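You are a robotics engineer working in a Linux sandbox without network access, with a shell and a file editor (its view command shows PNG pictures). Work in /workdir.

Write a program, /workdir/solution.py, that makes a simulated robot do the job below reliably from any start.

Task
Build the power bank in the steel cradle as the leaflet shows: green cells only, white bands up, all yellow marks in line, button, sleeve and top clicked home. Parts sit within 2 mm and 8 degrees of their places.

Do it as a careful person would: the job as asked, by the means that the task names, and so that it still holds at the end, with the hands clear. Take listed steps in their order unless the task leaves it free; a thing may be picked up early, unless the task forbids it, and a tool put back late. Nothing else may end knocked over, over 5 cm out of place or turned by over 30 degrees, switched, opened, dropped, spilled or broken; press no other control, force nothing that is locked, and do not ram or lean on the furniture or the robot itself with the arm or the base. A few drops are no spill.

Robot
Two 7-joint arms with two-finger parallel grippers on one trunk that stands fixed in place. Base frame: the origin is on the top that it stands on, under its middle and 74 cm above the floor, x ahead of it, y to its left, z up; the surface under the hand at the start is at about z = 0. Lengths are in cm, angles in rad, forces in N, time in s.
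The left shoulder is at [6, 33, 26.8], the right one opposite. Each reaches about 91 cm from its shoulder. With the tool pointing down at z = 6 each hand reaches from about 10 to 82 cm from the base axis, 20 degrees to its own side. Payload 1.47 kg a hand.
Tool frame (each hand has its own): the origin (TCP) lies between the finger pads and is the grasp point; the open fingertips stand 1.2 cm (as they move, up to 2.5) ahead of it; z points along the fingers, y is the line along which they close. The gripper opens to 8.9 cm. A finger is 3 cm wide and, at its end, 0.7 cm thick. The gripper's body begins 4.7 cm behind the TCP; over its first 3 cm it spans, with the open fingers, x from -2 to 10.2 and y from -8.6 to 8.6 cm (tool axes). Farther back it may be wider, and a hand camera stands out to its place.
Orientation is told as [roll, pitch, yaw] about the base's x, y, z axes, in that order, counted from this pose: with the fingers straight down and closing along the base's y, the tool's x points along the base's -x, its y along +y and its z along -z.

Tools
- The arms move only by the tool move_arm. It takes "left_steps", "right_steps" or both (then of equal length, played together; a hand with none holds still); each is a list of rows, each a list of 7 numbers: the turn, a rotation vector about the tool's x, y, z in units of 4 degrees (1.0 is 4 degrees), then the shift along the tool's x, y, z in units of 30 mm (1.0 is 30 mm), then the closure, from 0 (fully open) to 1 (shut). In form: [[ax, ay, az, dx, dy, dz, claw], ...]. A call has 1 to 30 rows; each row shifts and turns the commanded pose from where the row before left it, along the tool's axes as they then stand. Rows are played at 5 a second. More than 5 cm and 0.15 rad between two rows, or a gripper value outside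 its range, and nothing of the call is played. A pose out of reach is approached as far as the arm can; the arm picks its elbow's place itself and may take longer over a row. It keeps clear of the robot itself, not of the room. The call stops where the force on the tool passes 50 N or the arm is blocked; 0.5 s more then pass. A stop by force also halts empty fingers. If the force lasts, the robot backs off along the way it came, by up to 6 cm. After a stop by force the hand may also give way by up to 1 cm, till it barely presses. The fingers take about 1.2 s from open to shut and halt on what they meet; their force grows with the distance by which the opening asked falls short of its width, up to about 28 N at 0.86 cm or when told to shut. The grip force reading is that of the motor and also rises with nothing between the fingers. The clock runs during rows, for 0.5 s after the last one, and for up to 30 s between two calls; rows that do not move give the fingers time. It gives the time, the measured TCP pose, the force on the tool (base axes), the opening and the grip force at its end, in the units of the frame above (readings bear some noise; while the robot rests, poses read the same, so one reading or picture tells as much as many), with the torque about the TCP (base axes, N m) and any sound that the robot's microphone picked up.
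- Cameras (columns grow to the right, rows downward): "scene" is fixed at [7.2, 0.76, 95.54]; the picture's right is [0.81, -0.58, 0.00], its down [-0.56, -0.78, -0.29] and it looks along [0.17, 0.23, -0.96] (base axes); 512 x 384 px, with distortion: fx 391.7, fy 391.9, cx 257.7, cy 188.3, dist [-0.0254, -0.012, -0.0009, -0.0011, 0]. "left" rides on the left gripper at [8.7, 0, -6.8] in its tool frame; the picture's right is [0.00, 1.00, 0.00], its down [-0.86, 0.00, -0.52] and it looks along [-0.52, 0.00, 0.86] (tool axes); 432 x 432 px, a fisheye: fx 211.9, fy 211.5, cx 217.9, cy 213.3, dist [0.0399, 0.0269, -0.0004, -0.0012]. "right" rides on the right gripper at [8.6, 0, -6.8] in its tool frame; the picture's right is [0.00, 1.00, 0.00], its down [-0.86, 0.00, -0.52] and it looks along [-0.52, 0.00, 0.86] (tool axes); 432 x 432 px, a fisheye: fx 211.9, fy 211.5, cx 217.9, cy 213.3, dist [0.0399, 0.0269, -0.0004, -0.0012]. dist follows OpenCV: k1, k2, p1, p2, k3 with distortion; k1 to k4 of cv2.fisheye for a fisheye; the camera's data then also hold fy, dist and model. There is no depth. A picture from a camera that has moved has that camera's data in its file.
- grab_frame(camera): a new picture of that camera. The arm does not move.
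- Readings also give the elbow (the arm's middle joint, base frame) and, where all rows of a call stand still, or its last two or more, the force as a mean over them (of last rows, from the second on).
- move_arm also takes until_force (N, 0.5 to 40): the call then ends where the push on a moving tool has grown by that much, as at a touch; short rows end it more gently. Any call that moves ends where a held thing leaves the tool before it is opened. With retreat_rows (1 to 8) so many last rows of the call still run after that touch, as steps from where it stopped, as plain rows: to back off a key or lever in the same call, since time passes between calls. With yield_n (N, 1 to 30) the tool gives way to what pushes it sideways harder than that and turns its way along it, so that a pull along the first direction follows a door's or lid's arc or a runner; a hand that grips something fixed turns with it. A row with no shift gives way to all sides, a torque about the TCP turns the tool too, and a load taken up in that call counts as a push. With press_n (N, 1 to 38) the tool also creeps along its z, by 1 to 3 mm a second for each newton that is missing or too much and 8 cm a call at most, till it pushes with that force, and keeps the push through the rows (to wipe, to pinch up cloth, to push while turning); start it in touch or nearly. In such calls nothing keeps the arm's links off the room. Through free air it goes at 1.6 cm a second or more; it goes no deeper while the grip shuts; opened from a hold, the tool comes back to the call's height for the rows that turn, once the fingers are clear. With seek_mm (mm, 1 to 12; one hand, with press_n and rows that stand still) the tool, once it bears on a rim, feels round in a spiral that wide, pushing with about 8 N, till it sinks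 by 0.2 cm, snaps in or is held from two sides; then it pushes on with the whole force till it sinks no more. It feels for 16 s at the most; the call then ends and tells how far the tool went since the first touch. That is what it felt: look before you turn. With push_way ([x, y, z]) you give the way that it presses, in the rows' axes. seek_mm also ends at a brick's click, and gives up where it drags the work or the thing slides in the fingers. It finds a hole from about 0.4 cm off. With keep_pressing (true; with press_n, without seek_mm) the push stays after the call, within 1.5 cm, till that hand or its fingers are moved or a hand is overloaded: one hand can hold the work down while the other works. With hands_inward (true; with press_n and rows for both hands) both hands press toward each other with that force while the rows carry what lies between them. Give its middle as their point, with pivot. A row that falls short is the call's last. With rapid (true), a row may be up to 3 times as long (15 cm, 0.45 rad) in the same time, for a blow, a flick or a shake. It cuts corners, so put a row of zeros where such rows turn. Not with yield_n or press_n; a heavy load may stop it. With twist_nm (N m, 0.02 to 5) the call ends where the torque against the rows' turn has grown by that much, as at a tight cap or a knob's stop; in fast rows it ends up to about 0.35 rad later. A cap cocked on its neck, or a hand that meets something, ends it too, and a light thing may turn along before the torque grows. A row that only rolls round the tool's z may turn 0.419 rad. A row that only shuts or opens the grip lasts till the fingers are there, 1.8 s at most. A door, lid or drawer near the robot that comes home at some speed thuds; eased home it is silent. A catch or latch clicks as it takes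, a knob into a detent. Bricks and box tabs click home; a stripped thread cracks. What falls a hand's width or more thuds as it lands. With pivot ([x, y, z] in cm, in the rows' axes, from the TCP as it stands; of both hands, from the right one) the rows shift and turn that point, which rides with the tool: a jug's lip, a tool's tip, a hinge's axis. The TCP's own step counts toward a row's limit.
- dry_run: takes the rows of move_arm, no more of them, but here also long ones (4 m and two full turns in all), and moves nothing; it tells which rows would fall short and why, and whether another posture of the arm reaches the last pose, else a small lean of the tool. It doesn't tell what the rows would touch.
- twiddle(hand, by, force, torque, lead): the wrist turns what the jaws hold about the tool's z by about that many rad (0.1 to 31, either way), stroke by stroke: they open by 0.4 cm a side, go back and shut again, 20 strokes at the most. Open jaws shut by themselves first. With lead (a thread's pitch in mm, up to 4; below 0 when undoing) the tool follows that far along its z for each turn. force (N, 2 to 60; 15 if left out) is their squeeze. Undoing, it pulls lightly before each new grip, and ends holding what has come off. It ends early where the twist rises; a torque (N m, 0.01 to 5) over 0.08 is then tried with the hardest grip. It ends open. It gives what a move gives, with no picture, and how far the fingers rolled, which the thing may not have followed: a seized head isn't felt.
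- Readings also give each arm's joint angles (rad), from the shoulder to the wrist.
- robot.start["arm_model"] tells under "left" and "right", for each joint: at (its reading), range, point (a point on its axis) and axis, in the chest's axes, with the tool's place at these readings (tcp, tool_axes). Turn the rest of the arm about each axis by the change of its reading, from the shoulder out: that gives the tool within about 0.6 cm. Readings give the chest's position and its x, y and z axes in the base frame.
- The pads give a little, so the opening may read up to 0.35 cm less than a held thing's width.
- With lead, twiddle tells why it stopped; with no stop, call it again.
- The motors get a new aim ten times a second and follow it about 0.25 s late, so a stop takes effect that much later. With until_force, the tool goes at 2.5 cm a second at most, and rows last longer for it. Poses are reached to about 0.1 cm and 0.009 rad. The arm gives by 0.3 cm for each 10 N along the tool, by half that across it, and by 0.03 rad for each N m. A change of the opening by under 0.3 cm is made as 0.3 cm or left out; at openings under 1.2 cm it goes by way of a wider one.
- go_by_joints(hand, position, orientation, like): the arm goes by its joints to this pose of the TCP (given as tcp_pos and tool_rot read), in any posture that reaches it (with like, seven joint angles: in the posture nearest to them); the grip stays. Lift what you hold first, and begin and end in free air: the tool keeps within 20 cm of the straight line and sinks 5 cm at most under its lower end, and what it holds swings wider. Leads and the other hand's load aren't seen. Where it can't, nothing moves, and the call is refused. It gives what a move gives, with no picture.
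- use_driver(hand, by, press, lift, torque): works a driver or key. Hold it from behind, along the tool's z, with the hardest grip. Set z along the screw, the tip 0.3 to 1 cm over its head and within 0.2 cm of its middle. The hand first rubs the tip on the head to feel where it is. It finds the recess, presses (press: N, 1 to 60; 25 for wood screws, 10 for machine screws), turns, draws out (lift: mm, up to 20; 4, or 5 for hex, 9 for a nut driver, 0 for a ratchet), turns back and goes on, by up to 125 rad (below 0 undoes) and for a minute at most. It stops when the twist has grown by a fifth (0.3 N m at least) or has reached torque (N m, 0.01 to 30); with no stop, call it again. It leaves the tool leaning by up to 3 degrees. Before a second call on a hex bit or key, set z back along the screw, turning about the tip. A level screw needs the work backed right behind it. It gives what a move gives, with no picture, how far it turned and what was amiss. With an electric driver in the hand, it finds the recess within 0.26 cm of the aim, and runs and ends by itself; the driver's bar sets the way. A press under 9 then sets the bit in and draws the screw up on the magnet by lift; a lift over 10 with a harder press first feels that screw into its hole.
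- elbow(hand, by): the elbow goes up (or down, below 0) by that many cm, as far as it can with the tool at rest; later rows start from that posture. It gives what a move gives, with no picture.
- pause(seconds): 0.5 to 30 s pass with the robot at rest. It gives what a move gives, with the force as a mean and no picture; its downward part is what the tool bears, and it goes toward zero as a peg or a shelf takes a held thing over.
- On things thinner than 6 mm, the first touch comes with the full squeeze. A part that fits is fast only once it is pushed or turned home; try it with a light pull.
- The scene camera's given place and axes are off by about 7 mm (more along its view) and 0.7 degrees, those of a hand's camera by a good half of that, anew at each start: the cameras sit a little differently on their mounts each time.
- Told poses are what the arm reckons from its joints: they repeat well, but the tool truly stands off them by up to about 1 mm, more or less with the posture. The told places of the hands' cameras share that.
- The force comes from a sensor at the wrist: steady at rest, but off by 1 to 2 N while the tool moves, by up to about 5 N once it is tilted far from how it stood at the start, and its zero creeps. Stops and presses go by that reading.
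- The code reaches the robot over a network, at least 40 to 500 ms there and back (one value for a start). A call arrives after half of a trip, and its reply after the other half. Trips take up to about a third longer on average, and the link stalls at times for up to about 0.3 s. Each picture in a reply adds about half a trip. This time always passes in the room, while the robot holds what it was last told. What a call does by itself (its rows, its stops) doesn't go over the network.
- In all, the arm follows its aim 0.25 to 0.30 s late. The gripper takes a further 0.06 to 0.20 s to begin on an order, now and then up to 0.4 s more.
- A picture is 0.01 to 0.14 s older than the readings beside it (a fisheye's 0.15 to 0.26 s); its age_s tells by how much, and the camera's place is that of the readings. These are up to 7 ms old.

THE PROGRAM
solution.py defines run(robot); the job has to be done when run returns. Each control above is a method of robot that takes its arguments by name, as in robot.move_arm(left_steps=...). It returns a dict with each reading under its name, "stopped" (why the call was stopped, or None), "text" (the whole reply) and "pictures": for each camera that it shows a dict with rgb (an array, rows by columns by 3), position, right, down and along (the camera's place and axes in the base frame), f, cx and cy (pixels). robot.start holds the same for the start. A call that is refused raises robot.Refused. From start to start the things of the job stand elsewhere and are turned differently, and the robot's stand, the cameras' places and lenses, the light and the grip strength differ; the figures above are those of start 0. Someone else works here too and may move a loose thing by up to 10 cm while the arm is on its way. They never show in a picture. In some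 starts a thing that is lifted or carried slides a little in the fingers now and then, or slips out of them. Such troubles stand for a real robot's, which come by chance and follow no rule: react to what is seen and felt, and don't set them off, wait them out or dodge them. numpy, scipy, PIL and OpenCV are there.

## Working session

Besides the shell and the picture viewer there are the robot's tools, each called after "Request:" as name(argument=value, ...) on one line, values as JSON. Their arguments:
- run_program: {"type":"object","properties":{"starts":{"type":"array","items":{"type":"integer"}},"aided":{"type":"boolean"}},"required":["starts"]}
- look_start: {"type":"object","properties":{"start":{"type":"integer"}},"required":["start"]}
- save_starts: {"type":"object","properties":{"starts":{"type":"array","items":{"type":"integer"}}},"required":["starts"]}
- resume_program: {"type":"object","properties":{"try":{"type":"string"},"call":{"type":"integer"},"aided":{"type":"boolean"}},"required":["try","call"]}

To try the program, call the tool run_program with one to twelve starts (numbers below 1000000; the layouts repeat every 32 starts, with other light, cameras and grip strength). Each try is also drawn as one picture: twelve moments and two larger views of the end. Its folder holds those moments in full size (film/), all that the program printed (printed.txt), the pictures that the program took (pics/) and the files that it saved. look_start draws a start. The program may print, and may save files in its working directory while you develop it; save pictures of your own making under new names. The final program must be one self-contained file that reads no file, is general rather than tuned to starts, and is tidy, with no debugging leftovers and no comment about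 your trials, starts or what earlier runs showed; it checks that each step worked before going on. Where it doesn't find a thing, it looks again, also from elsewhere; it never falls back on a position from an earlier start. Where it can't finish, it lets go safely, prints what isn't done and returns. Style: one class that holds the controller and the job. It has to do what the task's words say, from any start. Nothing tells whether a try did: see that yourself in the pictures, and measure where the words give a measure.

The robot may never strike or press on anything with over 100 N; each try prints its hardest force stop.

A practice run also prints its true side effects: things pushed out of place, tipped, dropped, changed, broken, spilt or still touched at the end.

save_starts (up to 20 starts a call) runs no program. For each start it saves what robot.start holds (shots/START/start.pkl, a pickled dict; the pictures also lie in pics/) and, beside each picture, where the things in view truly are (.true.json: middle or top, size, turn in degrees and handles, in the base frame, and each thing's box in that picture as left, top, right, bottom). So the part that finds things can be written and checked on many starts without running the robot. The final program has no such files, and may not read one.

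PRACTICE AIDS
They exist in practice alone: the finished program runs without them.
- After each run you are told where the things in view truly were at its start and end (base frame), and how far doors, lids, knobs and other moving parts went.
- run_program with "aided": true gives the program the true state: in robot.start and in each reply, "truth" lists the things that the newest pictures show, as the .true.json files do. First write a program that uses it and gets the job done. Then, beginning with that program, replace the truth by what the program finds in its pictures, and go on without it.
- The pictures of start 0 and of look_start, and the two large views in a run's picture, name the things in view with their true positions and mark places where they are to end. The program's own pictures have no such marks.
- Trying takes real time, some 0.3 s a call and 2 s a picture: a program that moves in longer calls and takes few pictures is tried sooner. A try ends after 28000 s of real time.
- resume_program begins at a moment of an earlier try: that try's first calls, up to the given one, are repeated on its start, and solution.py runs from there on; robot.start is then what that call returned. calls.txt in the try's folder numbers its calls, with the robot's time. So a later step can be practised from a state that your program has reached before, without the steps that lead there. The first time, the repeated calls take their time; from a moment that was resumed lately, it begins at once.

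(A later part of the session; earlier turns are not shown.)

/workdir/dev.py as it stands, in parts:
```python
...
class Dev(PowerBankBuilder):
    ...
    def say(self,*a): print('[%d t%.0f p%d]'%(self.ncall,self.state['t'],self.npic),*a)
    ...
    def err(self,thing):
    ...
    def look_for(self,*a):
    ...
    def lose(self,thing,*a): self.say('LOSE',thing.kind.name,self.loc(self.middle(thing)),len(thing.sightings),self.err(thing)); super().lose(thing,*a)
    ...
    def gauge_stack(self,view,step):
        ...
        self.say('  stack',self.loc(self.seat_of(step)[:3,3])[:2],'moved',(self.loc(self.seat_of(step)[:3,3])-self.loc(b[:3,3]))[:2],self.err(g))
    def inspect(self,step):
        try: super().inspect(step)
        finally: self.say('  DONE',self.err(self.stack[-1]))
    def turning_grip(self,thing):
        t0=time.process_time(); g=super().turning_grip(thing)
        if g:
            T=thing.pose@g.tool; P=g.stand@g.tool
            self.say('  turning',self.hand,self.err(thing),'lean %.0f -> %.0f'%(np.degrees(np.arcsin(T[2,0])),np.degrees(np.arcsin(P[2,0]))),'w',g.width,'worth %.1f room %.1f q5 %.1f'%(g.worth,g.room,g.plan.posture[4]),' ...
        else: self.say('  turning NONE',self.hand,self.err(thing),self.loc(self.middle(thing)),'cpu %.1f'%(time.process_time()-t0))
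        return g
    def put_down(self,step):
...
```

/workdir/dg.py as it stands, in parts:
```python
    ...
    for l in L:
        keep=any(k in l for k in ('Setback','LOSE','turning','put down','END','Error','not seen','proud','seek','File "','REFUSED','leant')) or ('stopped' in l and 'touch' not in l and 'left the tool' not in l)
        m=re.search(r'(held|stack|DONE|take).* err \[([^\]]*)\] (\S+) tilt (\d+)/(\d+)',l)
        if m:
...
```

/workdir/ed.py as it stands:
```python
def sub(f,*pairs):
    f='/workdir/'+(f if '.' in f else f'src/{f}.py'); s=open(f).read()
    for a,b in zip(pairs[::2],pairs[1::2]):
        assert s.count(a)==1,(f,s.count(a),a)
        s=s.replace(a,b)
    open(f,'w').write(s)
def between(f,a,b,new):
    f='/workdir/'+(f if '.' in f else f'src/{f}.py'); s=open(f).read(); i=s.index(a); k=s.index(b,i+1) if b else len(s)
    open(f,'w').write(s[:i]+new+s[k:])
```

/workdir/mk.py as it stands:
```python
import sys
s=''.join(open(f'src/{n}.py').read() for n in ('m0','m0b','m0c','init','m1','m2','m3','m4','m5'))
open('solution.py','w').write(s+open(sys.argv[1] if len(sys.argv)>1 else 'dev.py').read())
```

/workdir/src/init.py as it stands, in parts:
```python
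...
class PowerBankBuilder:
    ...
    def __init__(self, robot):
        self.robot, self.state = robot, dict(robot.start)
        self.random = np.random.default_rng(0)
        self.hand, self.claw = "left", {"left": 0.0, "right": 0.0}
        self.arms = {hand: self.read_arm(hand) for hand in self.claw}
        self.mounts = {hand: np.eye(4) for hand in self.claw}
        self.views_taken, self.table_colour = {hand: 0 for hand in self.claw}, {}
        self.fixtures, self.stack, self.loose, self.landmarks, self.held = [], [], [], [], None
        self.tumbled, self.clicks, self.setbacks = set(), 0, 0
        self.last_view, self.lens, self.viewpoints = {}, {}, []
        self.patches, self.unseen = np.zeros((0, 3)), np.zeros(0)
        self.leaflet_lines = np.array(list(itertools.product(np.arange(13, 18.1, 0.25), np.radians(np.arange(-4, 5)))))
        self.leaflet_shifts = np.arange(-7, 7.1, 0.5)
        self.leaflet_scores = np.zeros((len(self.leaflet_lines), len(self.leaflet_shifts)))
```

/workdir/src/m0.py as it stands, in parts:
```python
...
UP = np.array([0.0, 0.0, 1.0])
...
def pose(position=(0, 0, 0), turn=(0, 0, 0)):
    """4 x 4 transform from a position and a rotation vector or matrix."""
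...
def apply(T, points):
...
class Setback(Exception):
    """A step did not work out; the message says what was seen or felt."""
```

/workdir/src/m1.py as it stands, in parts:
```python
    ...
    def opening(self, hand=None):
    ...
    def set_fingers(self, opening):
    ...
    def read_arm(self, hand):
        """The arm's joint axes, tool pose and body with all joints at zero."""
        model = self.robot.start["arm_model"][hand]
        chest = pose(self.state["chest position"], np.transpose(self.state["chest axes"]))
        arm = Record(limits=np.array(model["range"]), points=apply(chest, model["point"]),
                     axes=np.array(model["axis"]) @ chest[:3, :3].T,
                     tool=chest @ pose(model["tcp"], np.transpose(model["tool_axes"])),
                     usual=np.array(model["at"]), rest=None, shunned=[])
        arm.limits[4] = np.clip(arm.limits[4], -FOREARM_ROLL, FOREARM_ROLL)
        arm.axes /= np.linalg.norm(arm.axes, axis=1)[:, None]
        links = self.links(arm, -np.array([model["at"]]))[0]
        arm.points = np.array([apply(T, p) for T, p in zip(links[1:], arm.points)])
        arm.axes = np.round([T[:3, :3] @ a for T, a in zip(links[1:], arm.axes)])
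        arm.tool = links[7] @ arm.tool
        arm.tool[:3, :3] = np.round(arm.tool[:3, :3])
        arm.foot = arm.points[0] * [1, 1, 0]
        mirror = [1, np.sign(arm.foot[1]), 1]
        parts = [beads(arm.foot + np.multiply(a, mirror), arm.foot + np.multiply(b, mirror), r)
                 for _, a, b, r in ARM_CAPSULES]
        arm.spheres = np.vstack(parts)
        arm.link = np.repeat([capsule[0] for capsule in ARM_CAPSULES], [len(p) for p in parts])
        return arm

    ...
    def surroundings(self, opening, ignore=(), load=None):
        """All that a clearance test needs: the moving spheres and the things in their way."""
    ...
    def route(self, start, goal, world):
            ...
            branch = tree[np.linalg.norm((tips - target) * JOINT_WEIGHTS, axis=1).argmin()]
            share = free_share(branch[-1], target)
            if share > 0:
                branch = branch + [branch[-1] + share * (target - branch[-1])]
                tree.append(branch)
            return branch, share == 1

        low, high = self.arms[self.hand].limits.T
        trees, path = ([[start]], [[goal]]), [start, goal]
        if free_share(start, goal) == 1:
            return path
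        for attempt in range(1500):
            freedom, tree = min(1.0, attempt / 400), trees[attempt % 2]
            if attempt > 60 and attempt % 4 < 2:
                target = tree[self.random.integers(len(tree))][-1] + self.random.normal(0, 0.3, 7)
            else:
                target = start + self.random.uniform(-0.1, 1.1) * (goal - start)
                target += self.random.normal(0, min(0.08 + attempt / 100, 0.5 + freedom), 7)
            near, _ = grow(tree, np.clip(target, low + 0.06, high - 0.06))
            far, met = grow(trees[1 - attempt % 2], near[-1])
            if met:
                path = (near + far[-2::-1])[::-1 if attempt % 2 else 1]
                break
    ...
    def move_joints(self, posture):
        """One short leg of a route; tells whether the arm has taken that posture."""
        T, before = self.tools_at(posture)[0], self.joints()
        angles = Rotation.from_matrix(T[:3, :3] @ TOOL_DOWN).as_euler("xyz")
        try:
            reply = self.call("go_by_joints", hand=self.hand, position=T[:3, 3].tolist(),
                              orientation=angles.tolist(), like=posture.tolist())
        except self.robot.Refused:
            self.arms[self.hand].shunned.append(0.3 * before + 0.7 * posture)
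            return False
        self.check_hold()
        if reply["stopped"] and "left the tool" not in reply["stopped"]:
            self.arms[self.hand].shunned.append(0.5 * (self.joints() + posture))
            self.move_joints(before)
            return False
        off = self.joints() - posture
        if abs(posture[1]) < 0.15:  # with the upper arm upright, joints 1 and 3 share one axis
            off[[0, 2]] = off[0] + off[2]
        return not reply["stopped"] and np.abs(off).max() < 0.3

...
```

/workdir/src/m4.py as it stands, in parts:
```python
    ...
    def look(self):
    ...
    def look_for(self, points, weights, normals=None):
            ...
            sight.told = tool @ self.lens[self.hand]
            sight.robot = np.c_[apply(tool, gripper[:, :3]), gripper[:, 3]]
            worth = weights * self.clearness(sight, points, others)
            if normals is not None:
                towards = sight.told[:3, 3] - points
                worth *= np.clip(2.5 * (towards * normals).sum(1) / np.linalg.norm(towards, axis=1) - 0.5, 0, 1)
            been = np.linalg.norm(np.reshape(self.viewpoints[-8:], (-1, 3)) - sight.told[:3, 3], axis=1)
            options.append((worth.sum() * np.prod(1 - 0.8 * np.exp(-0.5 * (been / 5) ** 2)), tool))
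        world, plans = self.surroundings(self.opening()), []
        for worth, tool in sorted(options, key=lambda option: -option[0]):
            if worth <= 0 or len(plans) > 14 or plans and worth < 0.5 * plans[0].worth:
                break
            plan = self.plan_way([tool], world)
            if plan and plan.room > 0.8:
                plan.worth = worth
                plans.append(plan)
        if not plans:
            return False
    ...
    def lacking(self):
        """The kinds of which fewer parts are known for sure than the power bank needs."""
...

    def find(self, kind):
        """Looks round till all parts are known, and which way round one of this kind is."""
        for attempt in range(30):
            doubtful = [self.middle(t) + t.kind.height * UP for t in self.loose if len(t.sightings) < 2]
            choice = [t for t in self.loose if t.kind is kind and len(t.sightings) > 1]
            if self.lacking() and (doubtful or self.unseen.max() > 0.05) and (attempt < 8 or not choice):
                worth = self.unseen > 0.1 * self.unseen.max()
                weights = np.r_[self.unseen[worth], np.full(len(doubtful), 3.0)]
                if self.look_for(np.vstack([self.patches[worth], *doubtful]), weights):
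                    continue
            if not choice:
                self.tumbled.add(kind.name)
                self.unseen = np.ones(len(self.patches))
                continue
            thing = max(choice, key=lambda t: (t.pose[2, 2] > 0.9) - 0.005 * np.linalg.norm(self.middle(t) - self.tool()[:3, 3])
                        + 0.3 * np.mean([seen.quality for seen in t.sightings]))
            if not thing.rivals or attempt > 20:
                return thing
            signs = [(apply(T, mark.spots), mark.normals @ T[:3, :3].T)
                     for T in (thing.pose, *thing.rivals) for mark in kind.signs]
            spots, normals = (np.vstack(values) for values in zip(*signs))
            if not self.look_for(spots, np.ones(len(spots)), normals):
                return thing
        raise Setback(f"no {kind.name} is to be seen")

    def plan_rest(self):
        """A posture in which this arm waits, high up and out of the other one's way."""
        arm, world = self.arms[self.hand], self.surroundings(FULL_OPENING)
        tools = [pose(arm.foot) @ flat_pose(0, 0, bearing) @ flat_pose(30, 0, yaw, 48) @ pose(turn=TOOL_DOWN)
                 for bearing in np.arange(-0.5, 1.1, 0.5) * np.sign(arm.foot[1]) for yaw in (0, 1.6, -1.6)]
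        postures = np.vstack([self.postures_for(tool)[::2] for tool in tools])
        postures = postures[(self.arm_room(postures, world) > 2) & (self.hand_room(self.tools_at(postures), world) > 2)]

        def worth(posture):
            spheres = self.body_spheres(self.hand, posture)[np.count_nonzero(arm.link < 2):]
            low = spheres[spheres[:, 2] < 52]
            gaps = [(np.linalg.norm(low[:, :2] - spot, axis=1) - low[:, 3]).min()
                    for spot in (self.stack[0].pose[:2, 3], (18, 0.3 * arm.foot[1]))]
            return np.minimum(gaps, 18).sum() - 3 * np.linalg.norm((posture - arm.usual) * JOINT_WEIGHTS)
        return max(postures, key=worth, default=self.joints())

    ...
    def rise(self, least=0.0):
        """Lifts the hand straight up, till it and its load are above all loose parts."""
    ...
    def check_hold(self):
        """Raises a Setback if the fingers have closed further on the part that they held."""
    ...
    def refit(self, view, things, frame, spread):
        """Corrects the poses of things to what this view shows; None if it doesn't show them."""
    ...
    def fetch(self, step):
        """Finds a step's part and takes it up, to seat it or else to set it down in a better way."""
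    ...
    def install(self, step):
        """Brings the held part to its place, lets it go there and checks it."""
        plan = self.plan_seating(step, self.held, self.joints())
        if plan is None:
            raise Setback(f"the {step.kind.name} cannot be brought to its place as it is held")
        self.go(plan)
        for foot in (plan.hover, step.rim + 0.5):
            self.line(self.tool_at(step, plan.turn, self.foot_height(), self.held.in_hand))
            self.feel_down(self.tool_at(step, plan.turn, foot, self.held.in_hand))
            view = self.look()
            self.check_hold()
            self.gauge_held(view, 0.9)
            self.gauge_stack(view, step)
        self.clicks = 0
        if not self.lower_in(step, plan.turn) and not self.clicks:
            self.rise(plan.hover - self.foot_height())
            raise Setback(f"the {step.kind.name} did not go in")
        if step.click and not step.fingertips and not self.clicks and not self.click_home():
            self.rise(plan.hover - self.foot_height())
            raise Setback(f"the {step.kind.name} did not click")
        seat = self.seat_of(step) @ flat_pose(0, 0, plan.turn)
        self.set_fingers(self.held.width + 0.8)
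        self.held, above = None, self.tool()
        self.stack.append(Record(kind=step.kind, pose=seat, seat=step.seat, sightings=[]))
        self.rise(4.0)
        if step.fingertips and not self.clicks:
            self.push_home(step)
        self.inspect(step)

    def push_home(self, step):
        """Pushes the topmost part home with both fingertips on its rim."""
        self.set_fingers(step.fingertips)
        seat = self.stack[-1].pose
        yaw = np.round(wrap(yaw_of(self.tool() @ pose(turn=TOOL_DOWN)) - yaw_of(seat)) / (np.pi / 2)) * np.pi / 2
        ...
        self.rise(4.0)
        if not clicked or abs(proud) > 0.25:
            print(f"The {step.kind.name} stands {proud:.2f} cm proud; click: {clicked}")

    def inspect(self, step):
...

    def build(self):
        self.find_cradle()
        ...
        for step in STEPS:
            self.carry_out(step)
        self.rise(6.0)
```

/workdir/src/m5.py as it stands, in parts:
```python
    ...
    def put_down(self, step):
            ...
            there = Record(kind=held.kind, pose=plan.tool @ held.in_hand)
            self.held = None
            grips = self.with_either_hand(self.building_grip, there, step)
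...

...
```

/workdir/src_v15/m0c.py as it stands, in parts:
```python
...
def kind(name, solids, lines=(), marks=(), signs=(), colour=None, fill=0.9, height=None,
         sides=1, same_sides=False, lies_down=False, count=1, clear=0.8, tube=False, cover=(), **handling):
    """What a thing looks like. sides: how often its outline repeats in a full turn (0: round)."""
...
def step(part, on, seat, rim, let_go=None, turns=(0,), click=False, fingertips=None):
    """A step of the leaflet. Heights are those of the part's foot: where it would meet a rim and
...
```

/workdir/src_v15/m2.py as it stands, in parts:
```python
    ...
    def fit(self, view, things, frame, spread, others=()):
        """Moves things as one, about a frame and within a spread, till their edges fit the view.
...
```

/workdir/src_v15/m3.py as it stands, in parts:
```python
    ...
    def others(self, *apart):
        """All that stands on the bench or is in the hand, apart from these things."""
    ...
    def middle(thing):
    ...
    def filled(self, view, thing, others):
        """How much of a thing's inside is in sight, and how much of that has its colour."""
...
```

```bash
cd /workdir; python3 - <<'E'
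from ed import *
sub('m1','''            if attempt > 60 and attempt % 4 < 2:
''','''            if attempt % 2 == 0 and attempt // 2 < len(trail):
                target = trail[attempt // 2]
            elif attempt > 60 and attempt % 4 < 2:
''','''        trees, path = ([[start]], [[goal]]), [start, goal]
''','''        trees, path = ([[start]], [[goal]]), [start, goal]
        trail = self.arms[self.hand].trail[:-12:-1]
''','rest=None, shunned=[])','rest=None, trail=[], shunned=[])',
'''        self.check_hold()
        if reply["stopped"] and''','''        self.arms[self.hand].trail.append(before)
        self.check_hold()
        if reply["stopped"] and''')
sub('m4','''        world, plans = self.surroundings(self.opening()), []
        for worth, tool in sorted''','''        self.unseen[np.linalg.norm(self.patches[:, :2] - centre[:2], axis=1) < 9] *= 0.7
        world, plans = self.surroundings(self.opening()), []
        for worth, tool in sorted''')
between('m4','    def find(self','    def plan_rest','''    def find(self, kind):
        """Looks round till all parts are known, and which way round one of this kind is."""
        for attempt in range(40):
            doubtful = [self.middle(t) + t.kind.height * UP for t in self.loose if len(t.sightings) < 2]
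            choice = [t for t in self.loose if t.kind is kind and len(t.sightings) > 1]
            if self.lacking() and (doubtful or self.unseen.max() > 0.05) and (attempt < 8 or not choice):
                worth = self.unseen > 0.1 * self.unseen.max()
                weights = np.r_[self.unseen[worth], np.full(len(doubtful), 3.0)]
                if self.look_for(np.vstack([self.patches[worth], *doubtful]), weights) or not choice:
                    continue
            if not choice:
                break
            thing = max(choice, key=lambda t: (t.pose[2, 2] > 0.9) - 0.005 * np.linalg.norm(self.middle(t) - self.tool()[:3, 3])
                        + 0.3 * np.mean([seen.quality for seen in t.sightings]))
            if not thing.rivals or attempt > 30:
                return thing
            signs = [(apply(T, mark.spots), mark.normals @ T[:3, :3].T)
                     for T in (thing.pose, *thing.rivals) for mark in kind.signs]
            spots, normals = (np.vstack(values) for values in zip(*signs))
            if not self.look_for(spots, np.ones(len(spots)), normals):
                return thing
        if kind.name in self.tumbled and self.unseen.max() > 0.05 or self.sweeps % 2:
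            self.change_hands()
        self.tumbled.add(kind.name)
        self.unseen[:] = 1.0
        self.sweeps += 1
        raise Setback(f"no {kind.name} is to be seen")

''')
sub('m4','''        if kind.name in self.tumbled and self.unseen.max() > 0.05 or self.sweeps % 2:
''','''        if self.sweeps % 2:
''','''        self.rise(4.0)
        if step.fingertips and not self.clicks:
            self.push_home(step)
        self.inspect(step)
''','''        self.rise(4.0)
''','self.held, above = None, self.tool()','self.held = None',
'''            print(f"The {step.kind.name} stands {proud:.2f} cm proud; click: {clicked}")
''','''            raise Setback(f"the {step.kind.name} has not clicked home")
''')
between('m4','    def inspect(','    def build(self','''    def shows_seated(self, view, step):
        """Whether a view shows the topmost part in its place."""
        thing = self.stack[-1]
        self.gauge_stack(view, step)
        seen = self.refit(view, [thing], pose(self.middle(thing)), [0.1, 0.1, 0.02, 0.002, 0.002, 1e-4 if thing.kind.round else 0.03])
        return bool(seen)

    def finish(self, step):
        """Pushes the topmost part home if need be, and checks in pictures that it is in place."""
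        if step.fingertips and not self.clicks:
            self.push_home(step)
        self.set_fingers(7.0)
        thing = self.stack[-1]
        self.look()
        for _ in range(3):
            if self.shows_seated(self.last_view[self.hand], step):
                return
            self.look_for(apply(thing.pose, [(0, 0, thing.kind.height + 0.1)]), np.ones(1))
        self.tumbled.add(thing.kind.name)
        self.lose(self.stack.pop())
        raise Setback(f"the {step.kind.name} is not seen in its place")

    def carry_out(self, step):
        """Does one step of the leaflet, going about it anew after each setback."""
        done, self.setbacks, self.sweeps = len(self.stack), 0, 0
        for arm in self.arms.values():
            arm.shunned = []
        for _ in range(30):
            try:
                self.check_hold()
                self.rise()
                if len(self.stack) > done:
                    return self.finish(step)
                if not self.held:
                    self.fetch(step)
                elif self.held.tries:
                    self.held.tries -= 1
                    self.install(step)
                else:
                    self.put_down(step)
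            except Setback as setback:
                self.setbacks += 1
                print(f"Setback: {setback}.")
            if self.sweeps > 3:
                break
        raise Setback(f"the {step.kind.name} could not be put in")

''')
sub('m4','''            self.carry_out(step)
        self.rise(6.0)
''','''            self.carry_out(step)
        self.change_hands()
''')
sub('init','''self.tumbled, self.clicks, self.setbacks = set(), 0, 0''','''self.tumbled, self.clicks, self.setbacks, self.sweeps = set(), 0, 0, 0''')
between('dev.py','    def inspect(','    def turning_grip','''    def shows_seated(self,view,step):
        t=self.stack[-1]; r=super().shows_seated(view,step); o=self.others(t)
        s=self.fit(view,[t],pose(self.middle(t)),[0.05,0.05,0.3,0.05,0.05,1e-4],o)
        self.say('  DONE',r,self.err(t),'sup %.2f'%s.support if s else None,s and s.change,'fill %.2f %.2f'%self.filled(view,t,o)); return r
    def change_hands(self): super().change_hands(); self.say('HAND',self.hand)
''')
sub('dg.py',"'leant')","'leant','HAND','DONE False')")
E
python3 mk.py
```

```text
(no output)
```

Request:
run_program(starts=[232,244,254,248,242,107], aided=true)

```text
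start 232: the simulator could not run this start; take another

start 244: the program ran to its end; ended at 1562 s after 629 calls; force stops 0; side effects: none; picture: runs/019_start244/film.png
truly, at the start (base frame, cm): black cell shell middle [10.1, 58.5, 1.8], turned 62.0 degrees; green cell middle [38.0, 40.2, 3.3], turned 26.0 degrees; green cell middle [39.8, 35.4, 3.3], turned 30.0 degrees; green cell middle [16.8, 31.3, 3.3], turned -7.0 degrees; green cell middle [39.5, 27.6, 3.3], turned -125.0 degrees; white contact cap middle [16.7, 48.9, 0.8], turned -108.0 degrees; blue charge board middle [26.0, 54.0, 0.8], turned -31.0 degrees; orange button middle [4.8, 40.7, 0.6], turned 145.0 degrees; teal sleeve middle [31.1, 32.1, 2.7], turned 60.0 degrees; black top cap middle [16.7, 37.6, 0.6], turned -25.0 degrees; bench meter middle [41.1, 1.5, 4.0], turned -90.0 degrees; yellow test plug middle [29.1, 6.4, 0.6], turned -90.0 degrees; bench supply middle [41.1, -12.0, 4.0], turned -90.0 degrees; blue test plug middle [29.1, 1.6, 0.6], turned -90.0 degrees; wiring chart middle [57.0, -12.0, 14.0], turned -90.0 degrees; steel cradle middle [27.6, 42.0, 1.2], turned -90.0 degrees
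truly, at the end (base frame, cm): black cell shell middle [27.7, 42.0, 3.4], turned -90.0 degrees; green cell middle [28.7, 40.9, 5.2], turned 22.0 degrees; green cell middle [28.6, 42.9, 5.2], turned 45.0 degrees; green cell middle [26.6, 40.9, 5.2], turned -91.0 degrees; green cell middle [34.0, 57.0, 0.9], turned 98.0 degrees; white contact cap middle [16.7, 48.9, 0.8], turned -108.0 degrees; blue charge board middle [26.0, 54.0, 0.8], turned -31.0 degrees; teal sleeve middle [31.1, 32.1, 2.7], turned 60.0 degrees; black top cap middle [16.7, 37.6, 0.6], turned -25.0 degrees; steel cradle middle [27.6, 42.0, 1.2], turned -90.0 degrees; power bank leaflet middle [52.8, 46.7, 13.3], turned -89.0 degrees; rusty cell middle [28.4, 24.0, 3.8], turned -90.0 degrees; wooden cell stand middle [24.1, 24.0, 1.1], turned -90.0 degrees; yellow test plug middle [29.2, 17.6, 0.6], turned -90.0 degrees; phone tester middle [41.1, -25.5, 4.7], turned -90.0 degrees
stack 5 setbacks 4

start 254: the program ran to its end; ended at 1619 s after 662 calls; force stops 0; side effects: none; picture: runs/019_start254/film.png
truly, at the start (base frame, cm): black cell shell middle [27.0, 17.6, 1.8], turned -83.0 degrees; green cell middle [33.9, 33.4, 3.3], turned 122.0 degrees; green cell middle [17.2, 15.5, 3.3], turned 63.0 degrees; green cell middle [13.9, 22.7, 3.3], turned -31.0 degrees; green cell middle [21.7, -4.3, 3.3], turned 22.0 degrees; white contact cap middle [1.9, 22.6, 0.8], turned -142.0 degrees; blue charge board middle [26.4, 48.1, 0.8], turned 38.0 degrees; orange button middle [33.6, 2.3, 0.6], turned -48.0 degrees; teal sleeve middle [23.4, 39.8, 2.7], turned -4.0 degrees; black top cap middle [31.8, 40.1, 0.6], turned -62.0 degrees; power bank leaflet middle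 [47.6, 28.9, 13.3], turned -89.0 degrees; bench meter middle [36.1, -13.5, 4.0], turned -90.0 degrees; rusty cell middle [23.4, 9.0, 3.8], turned -90.0 degrees; yellow test plug middle [24.1, 2.6, 0.6], turned -90.0 degrees; steel cradle middle [22.6, 27.0, 1.2], turned -90.0 degrees; yellow test plug middle [24.1, -8.6, 0.6], turned -90.0 degrees
truly, at the end (base frame, cm): black cell shell middle [22.6, 26.9, 3.4], turned -90.0 degrees; white contact cap middle [22.6, 27.0, 8.5], turned -90.0 degrees; blue charge board middle [22.6, 27.0, 9.4], turned -89.0 degrees; orange button middle [21.8, 27.0, 9.8], turned -18.0 degrees; teal sleeve middle [22.6, 26.9, 6.9], turned 0.0 degrees; black top cap middle [22.6, 26.9, 9.7], turned -90.0 degrees; power bank leaflet middle [47.6, 28.9, 13.3], turned -89.0 degrees; wiring chart middle [52.0, -27.0, 14.0], turned -90.0 degrees; phone tester middle [36.1, -40.5, 4.7], turned -90.0 degrees; bench supply middle [36.1, -27.0, 4.0], turned -90.0 degrees
stack 11 setbacks 12

start 248: the program ran to its end; ended at 1317 s after 515 calls; force stops 0; side effects: none; picture: runs/019_start248/film.png
truly, at the start (base frame, cm): black cell shell middle [22.1, 36.5, 1.8], turned -169.0 degrees; green cell middle [17.7, 16.2, 3.3], turned -78.0 degrees; green cell middle [37.3, 15.1, 3.3], turned -163.0 degrees; green cell middle [40.9, 20.7, 3.3], turned -102.0 degrees; green cell middle [41.7, 33.9, 3.3], turned 160.0 degrees; white contact cap middle [15.1, 28.3, 0.8], turned 0.0 degrees; blue charge board middle [3.1, 20.1, 0.8], turned 176.0 degrees; orange button middle [20.8, 19.6, 0.6], turned -83.0 degrees; teal sleeve middle [38.6, 46.9, 2.7], turned -134.0 degrees; black top cap middle [21.6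, 47.2, 0.6], turned 121.0 degrees; bench meter middle [46.1, -13.5, 4.0], turned -90.0 degrees; rusty cell middle [33.4, 9.0, 3.8], turned -90.0 degrees; power bank leaflet middle [58.2, 26.8, 13.3], turned -91.0 degrees; yellow test plug middle [34.1, 2.6, 0.6], turned -90.0 degrees; yellow test plug middle [34.1, -8.6, 0.6], turned -90.0 degrees; wiring chart middle [62.0, -27.0, 14.0], turned -90.0 degrees
truly, at the end (base frame, cm): black cell shell middle [32.6, 27.0, 3.4], turned -90.0 degrees; green cell middle [33.6, 28.1, 5.2], turned -160.0 degrees; green cell middle [31.5, 28.1, 5.2], turned -125.0 degrees; green cell middle [33.7, 26.0, 5.2], turned -78.0 degrees; green cell middle [31.6, 26.0, 5.2], turned 173.0 degrees; white contact cap middle [15.1, 28.3, 0.8], turned 0.0 degrees; blue charge board middle [3.1, 20.1, 0.8], turned 176.0 degrees; orange button middle [20.8, 19.6, 0.6], turned -83.0 degrees; teal sleeve middle [38.6, 46.9, 2.7], turned -134.0 degrees; black top cap middle [21.6, 47.2, 0.6], turned 121.0 degrees; wooden cell stand middle [29.1, 9.0, 1.1], turned -90.0 degrees; rusty cell middle [33.4, 9.0, 3.8], turned -90.0 degrees; steel cradle middle [32.6, 27.0, 1.2], turned -90.0 degrees; yellow test plug middle [34.1, 2.6, 0.6], turned -90.0 degrees; short yellow lead middle [23.5, -3.0, 0.3]; yellow test plug middle [34.1, -8.6, 0.6], turned -90.0 degrees
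stack 6 setbacks 31

start 242: the simulator could not run this start; take another

start 107: the program did not end by itself; ended at 654 s after 336 calls; force stops 0; side effects: none; picture: runs/019_start107/film.png
truly, at the start (base frame, cm): black cell shell middle [71.0, 44.4, 1.8], turned 58.0 degrees; green cell middle [32.8, 47.7, 3.3], turned -146.0 degrees; green cell middle [44.4, 30.3, 3.3], turned -84.0 degrees; green cell middle [35.8, 34.7, 3.3], turned 52.0 degrees; green cell middle [53.1, 53.3, 3.3], turned 115.0 degrees; white contact cap middle [66.6, 28.3, 0.8], turned -162.0 degrees; blue charge board middle [41.5, 41.2, 0.8], turned 5.0 degrees; orange button middle [47.6, 52.7, 0.6], turned -53.0 degrees; teal sleeve middle [61.7, 46.3, 2.7], turned -167.0 degrees; black top cap middle [76.9, 38.0, 0.6], turned 97.0 degrees; wiring chart middle [38.9, -27.6, 14.0], turned -135.0 degrees; bench supply middle [27.6, -16.3, 4.0], turned -135.0 degrees; phone tester middle [18.1, -25.9, 4.7], turned -135.0 degrees; bench meter middle [37.2, -6.8, 4.0], turned -135.0 degrees; steel cradle middle [56.3, 31.4, 1.2], turned -135.0 degrees; red test plug middle [17.5, -9.6, 0.6], turned -135.0 degrees
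truly, at the end (base frame, cm): black cell shell middle [56.3, 31.4, 3.4], turned -135.0 degrees; green cell middle [57.8, 31.4, 5.2], turned 171.0 degrees; green cell middle [56.3, 30.0, 5.2], turned -109.0 degrees; green cell middle [56.3, 32.8, 5.2], turned -156.0 degrees; green cell middle [54.9, 31.4, 5.2], turned 96.0 degrees; white contact cap middle [56.4, 31.4, 8.5], turned -135.0 degrees; blue charge board middle [56.4, 31.4, 9.5], turned -135.0 degrees; orange button middle [48.7, 43.6, 0.6], turned -61.0 degrees; teal sleeve middle [61.7, 46.3, 2.7], turned -167.0 degrees; black top cap middle [76.9, 38.0, 0.6], turned 97.0 degrees; steel cradle middle [56.3, 31.4, 1.2], turned -135.0 degrees; wiring chart middle [38.9, -27.6, 14.0], turned -135.0 degrees; wooden cell stand middle [41.1, 21.1, 1.1], turned -135.0 degrees; rusty cell middle [44.1, 18.1, 3.8], turned -135.0 degrees; bench supply middle [27.6, -16.3, 4.0], turned -135.0 degrees
```

```bash
cd /workdir; ls; ls runs | tail -30; wc -l src/*.py dev.py; df -h /workdir | tail -1; free -m
```

```text
G.pkl
all
body.py
cam.py
cover.py
dev.py
dg.py
ed.py
ev.py
geo.py
kin.py
lay.py
lib.py
mk.py
mk_test.py
mont.py
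ov.py
pics
rp.py
runs
shots
solution.py
src
src_v15
start0
t_reach.py
t_self.py
tcol.py
td.py
td2.py
tgeo.py
tmp_a.py
tmp_b.py
tv.py
v
x1.py
x2.py
x3.py
x4.py
x5.py
x6.py
009_start112
009_start115
010_start110
011_start110
012_start103
012_start107
012_start111
012_start112
012_start115
012_start118
012_start121
012_start122
013_start118
014_start200
014_start203
015_start107
015_start112
015_start121
015_start200
015_start203
015_start212
016_start20
017_start20
018_start20
019_start107
019_start232
019_start242
019_start244
019_start248
019_start254
   27 src/init.py
   80 src/m0.py
   28 src/m0b.py
  111 src/m0c.py
  354 src/m1.py
  174 src/m2.py
  272 src/m3.py
  476 src/m4.py
  116 src/m5.py
   72 dev.py
 1710 total
/dev/vda        252G  3.2G   78G   4% /
               total        used        free      shared  buff/cache   available
Mem:            3984         328        3482          13         397        3656
Swap:              0           0           0
```

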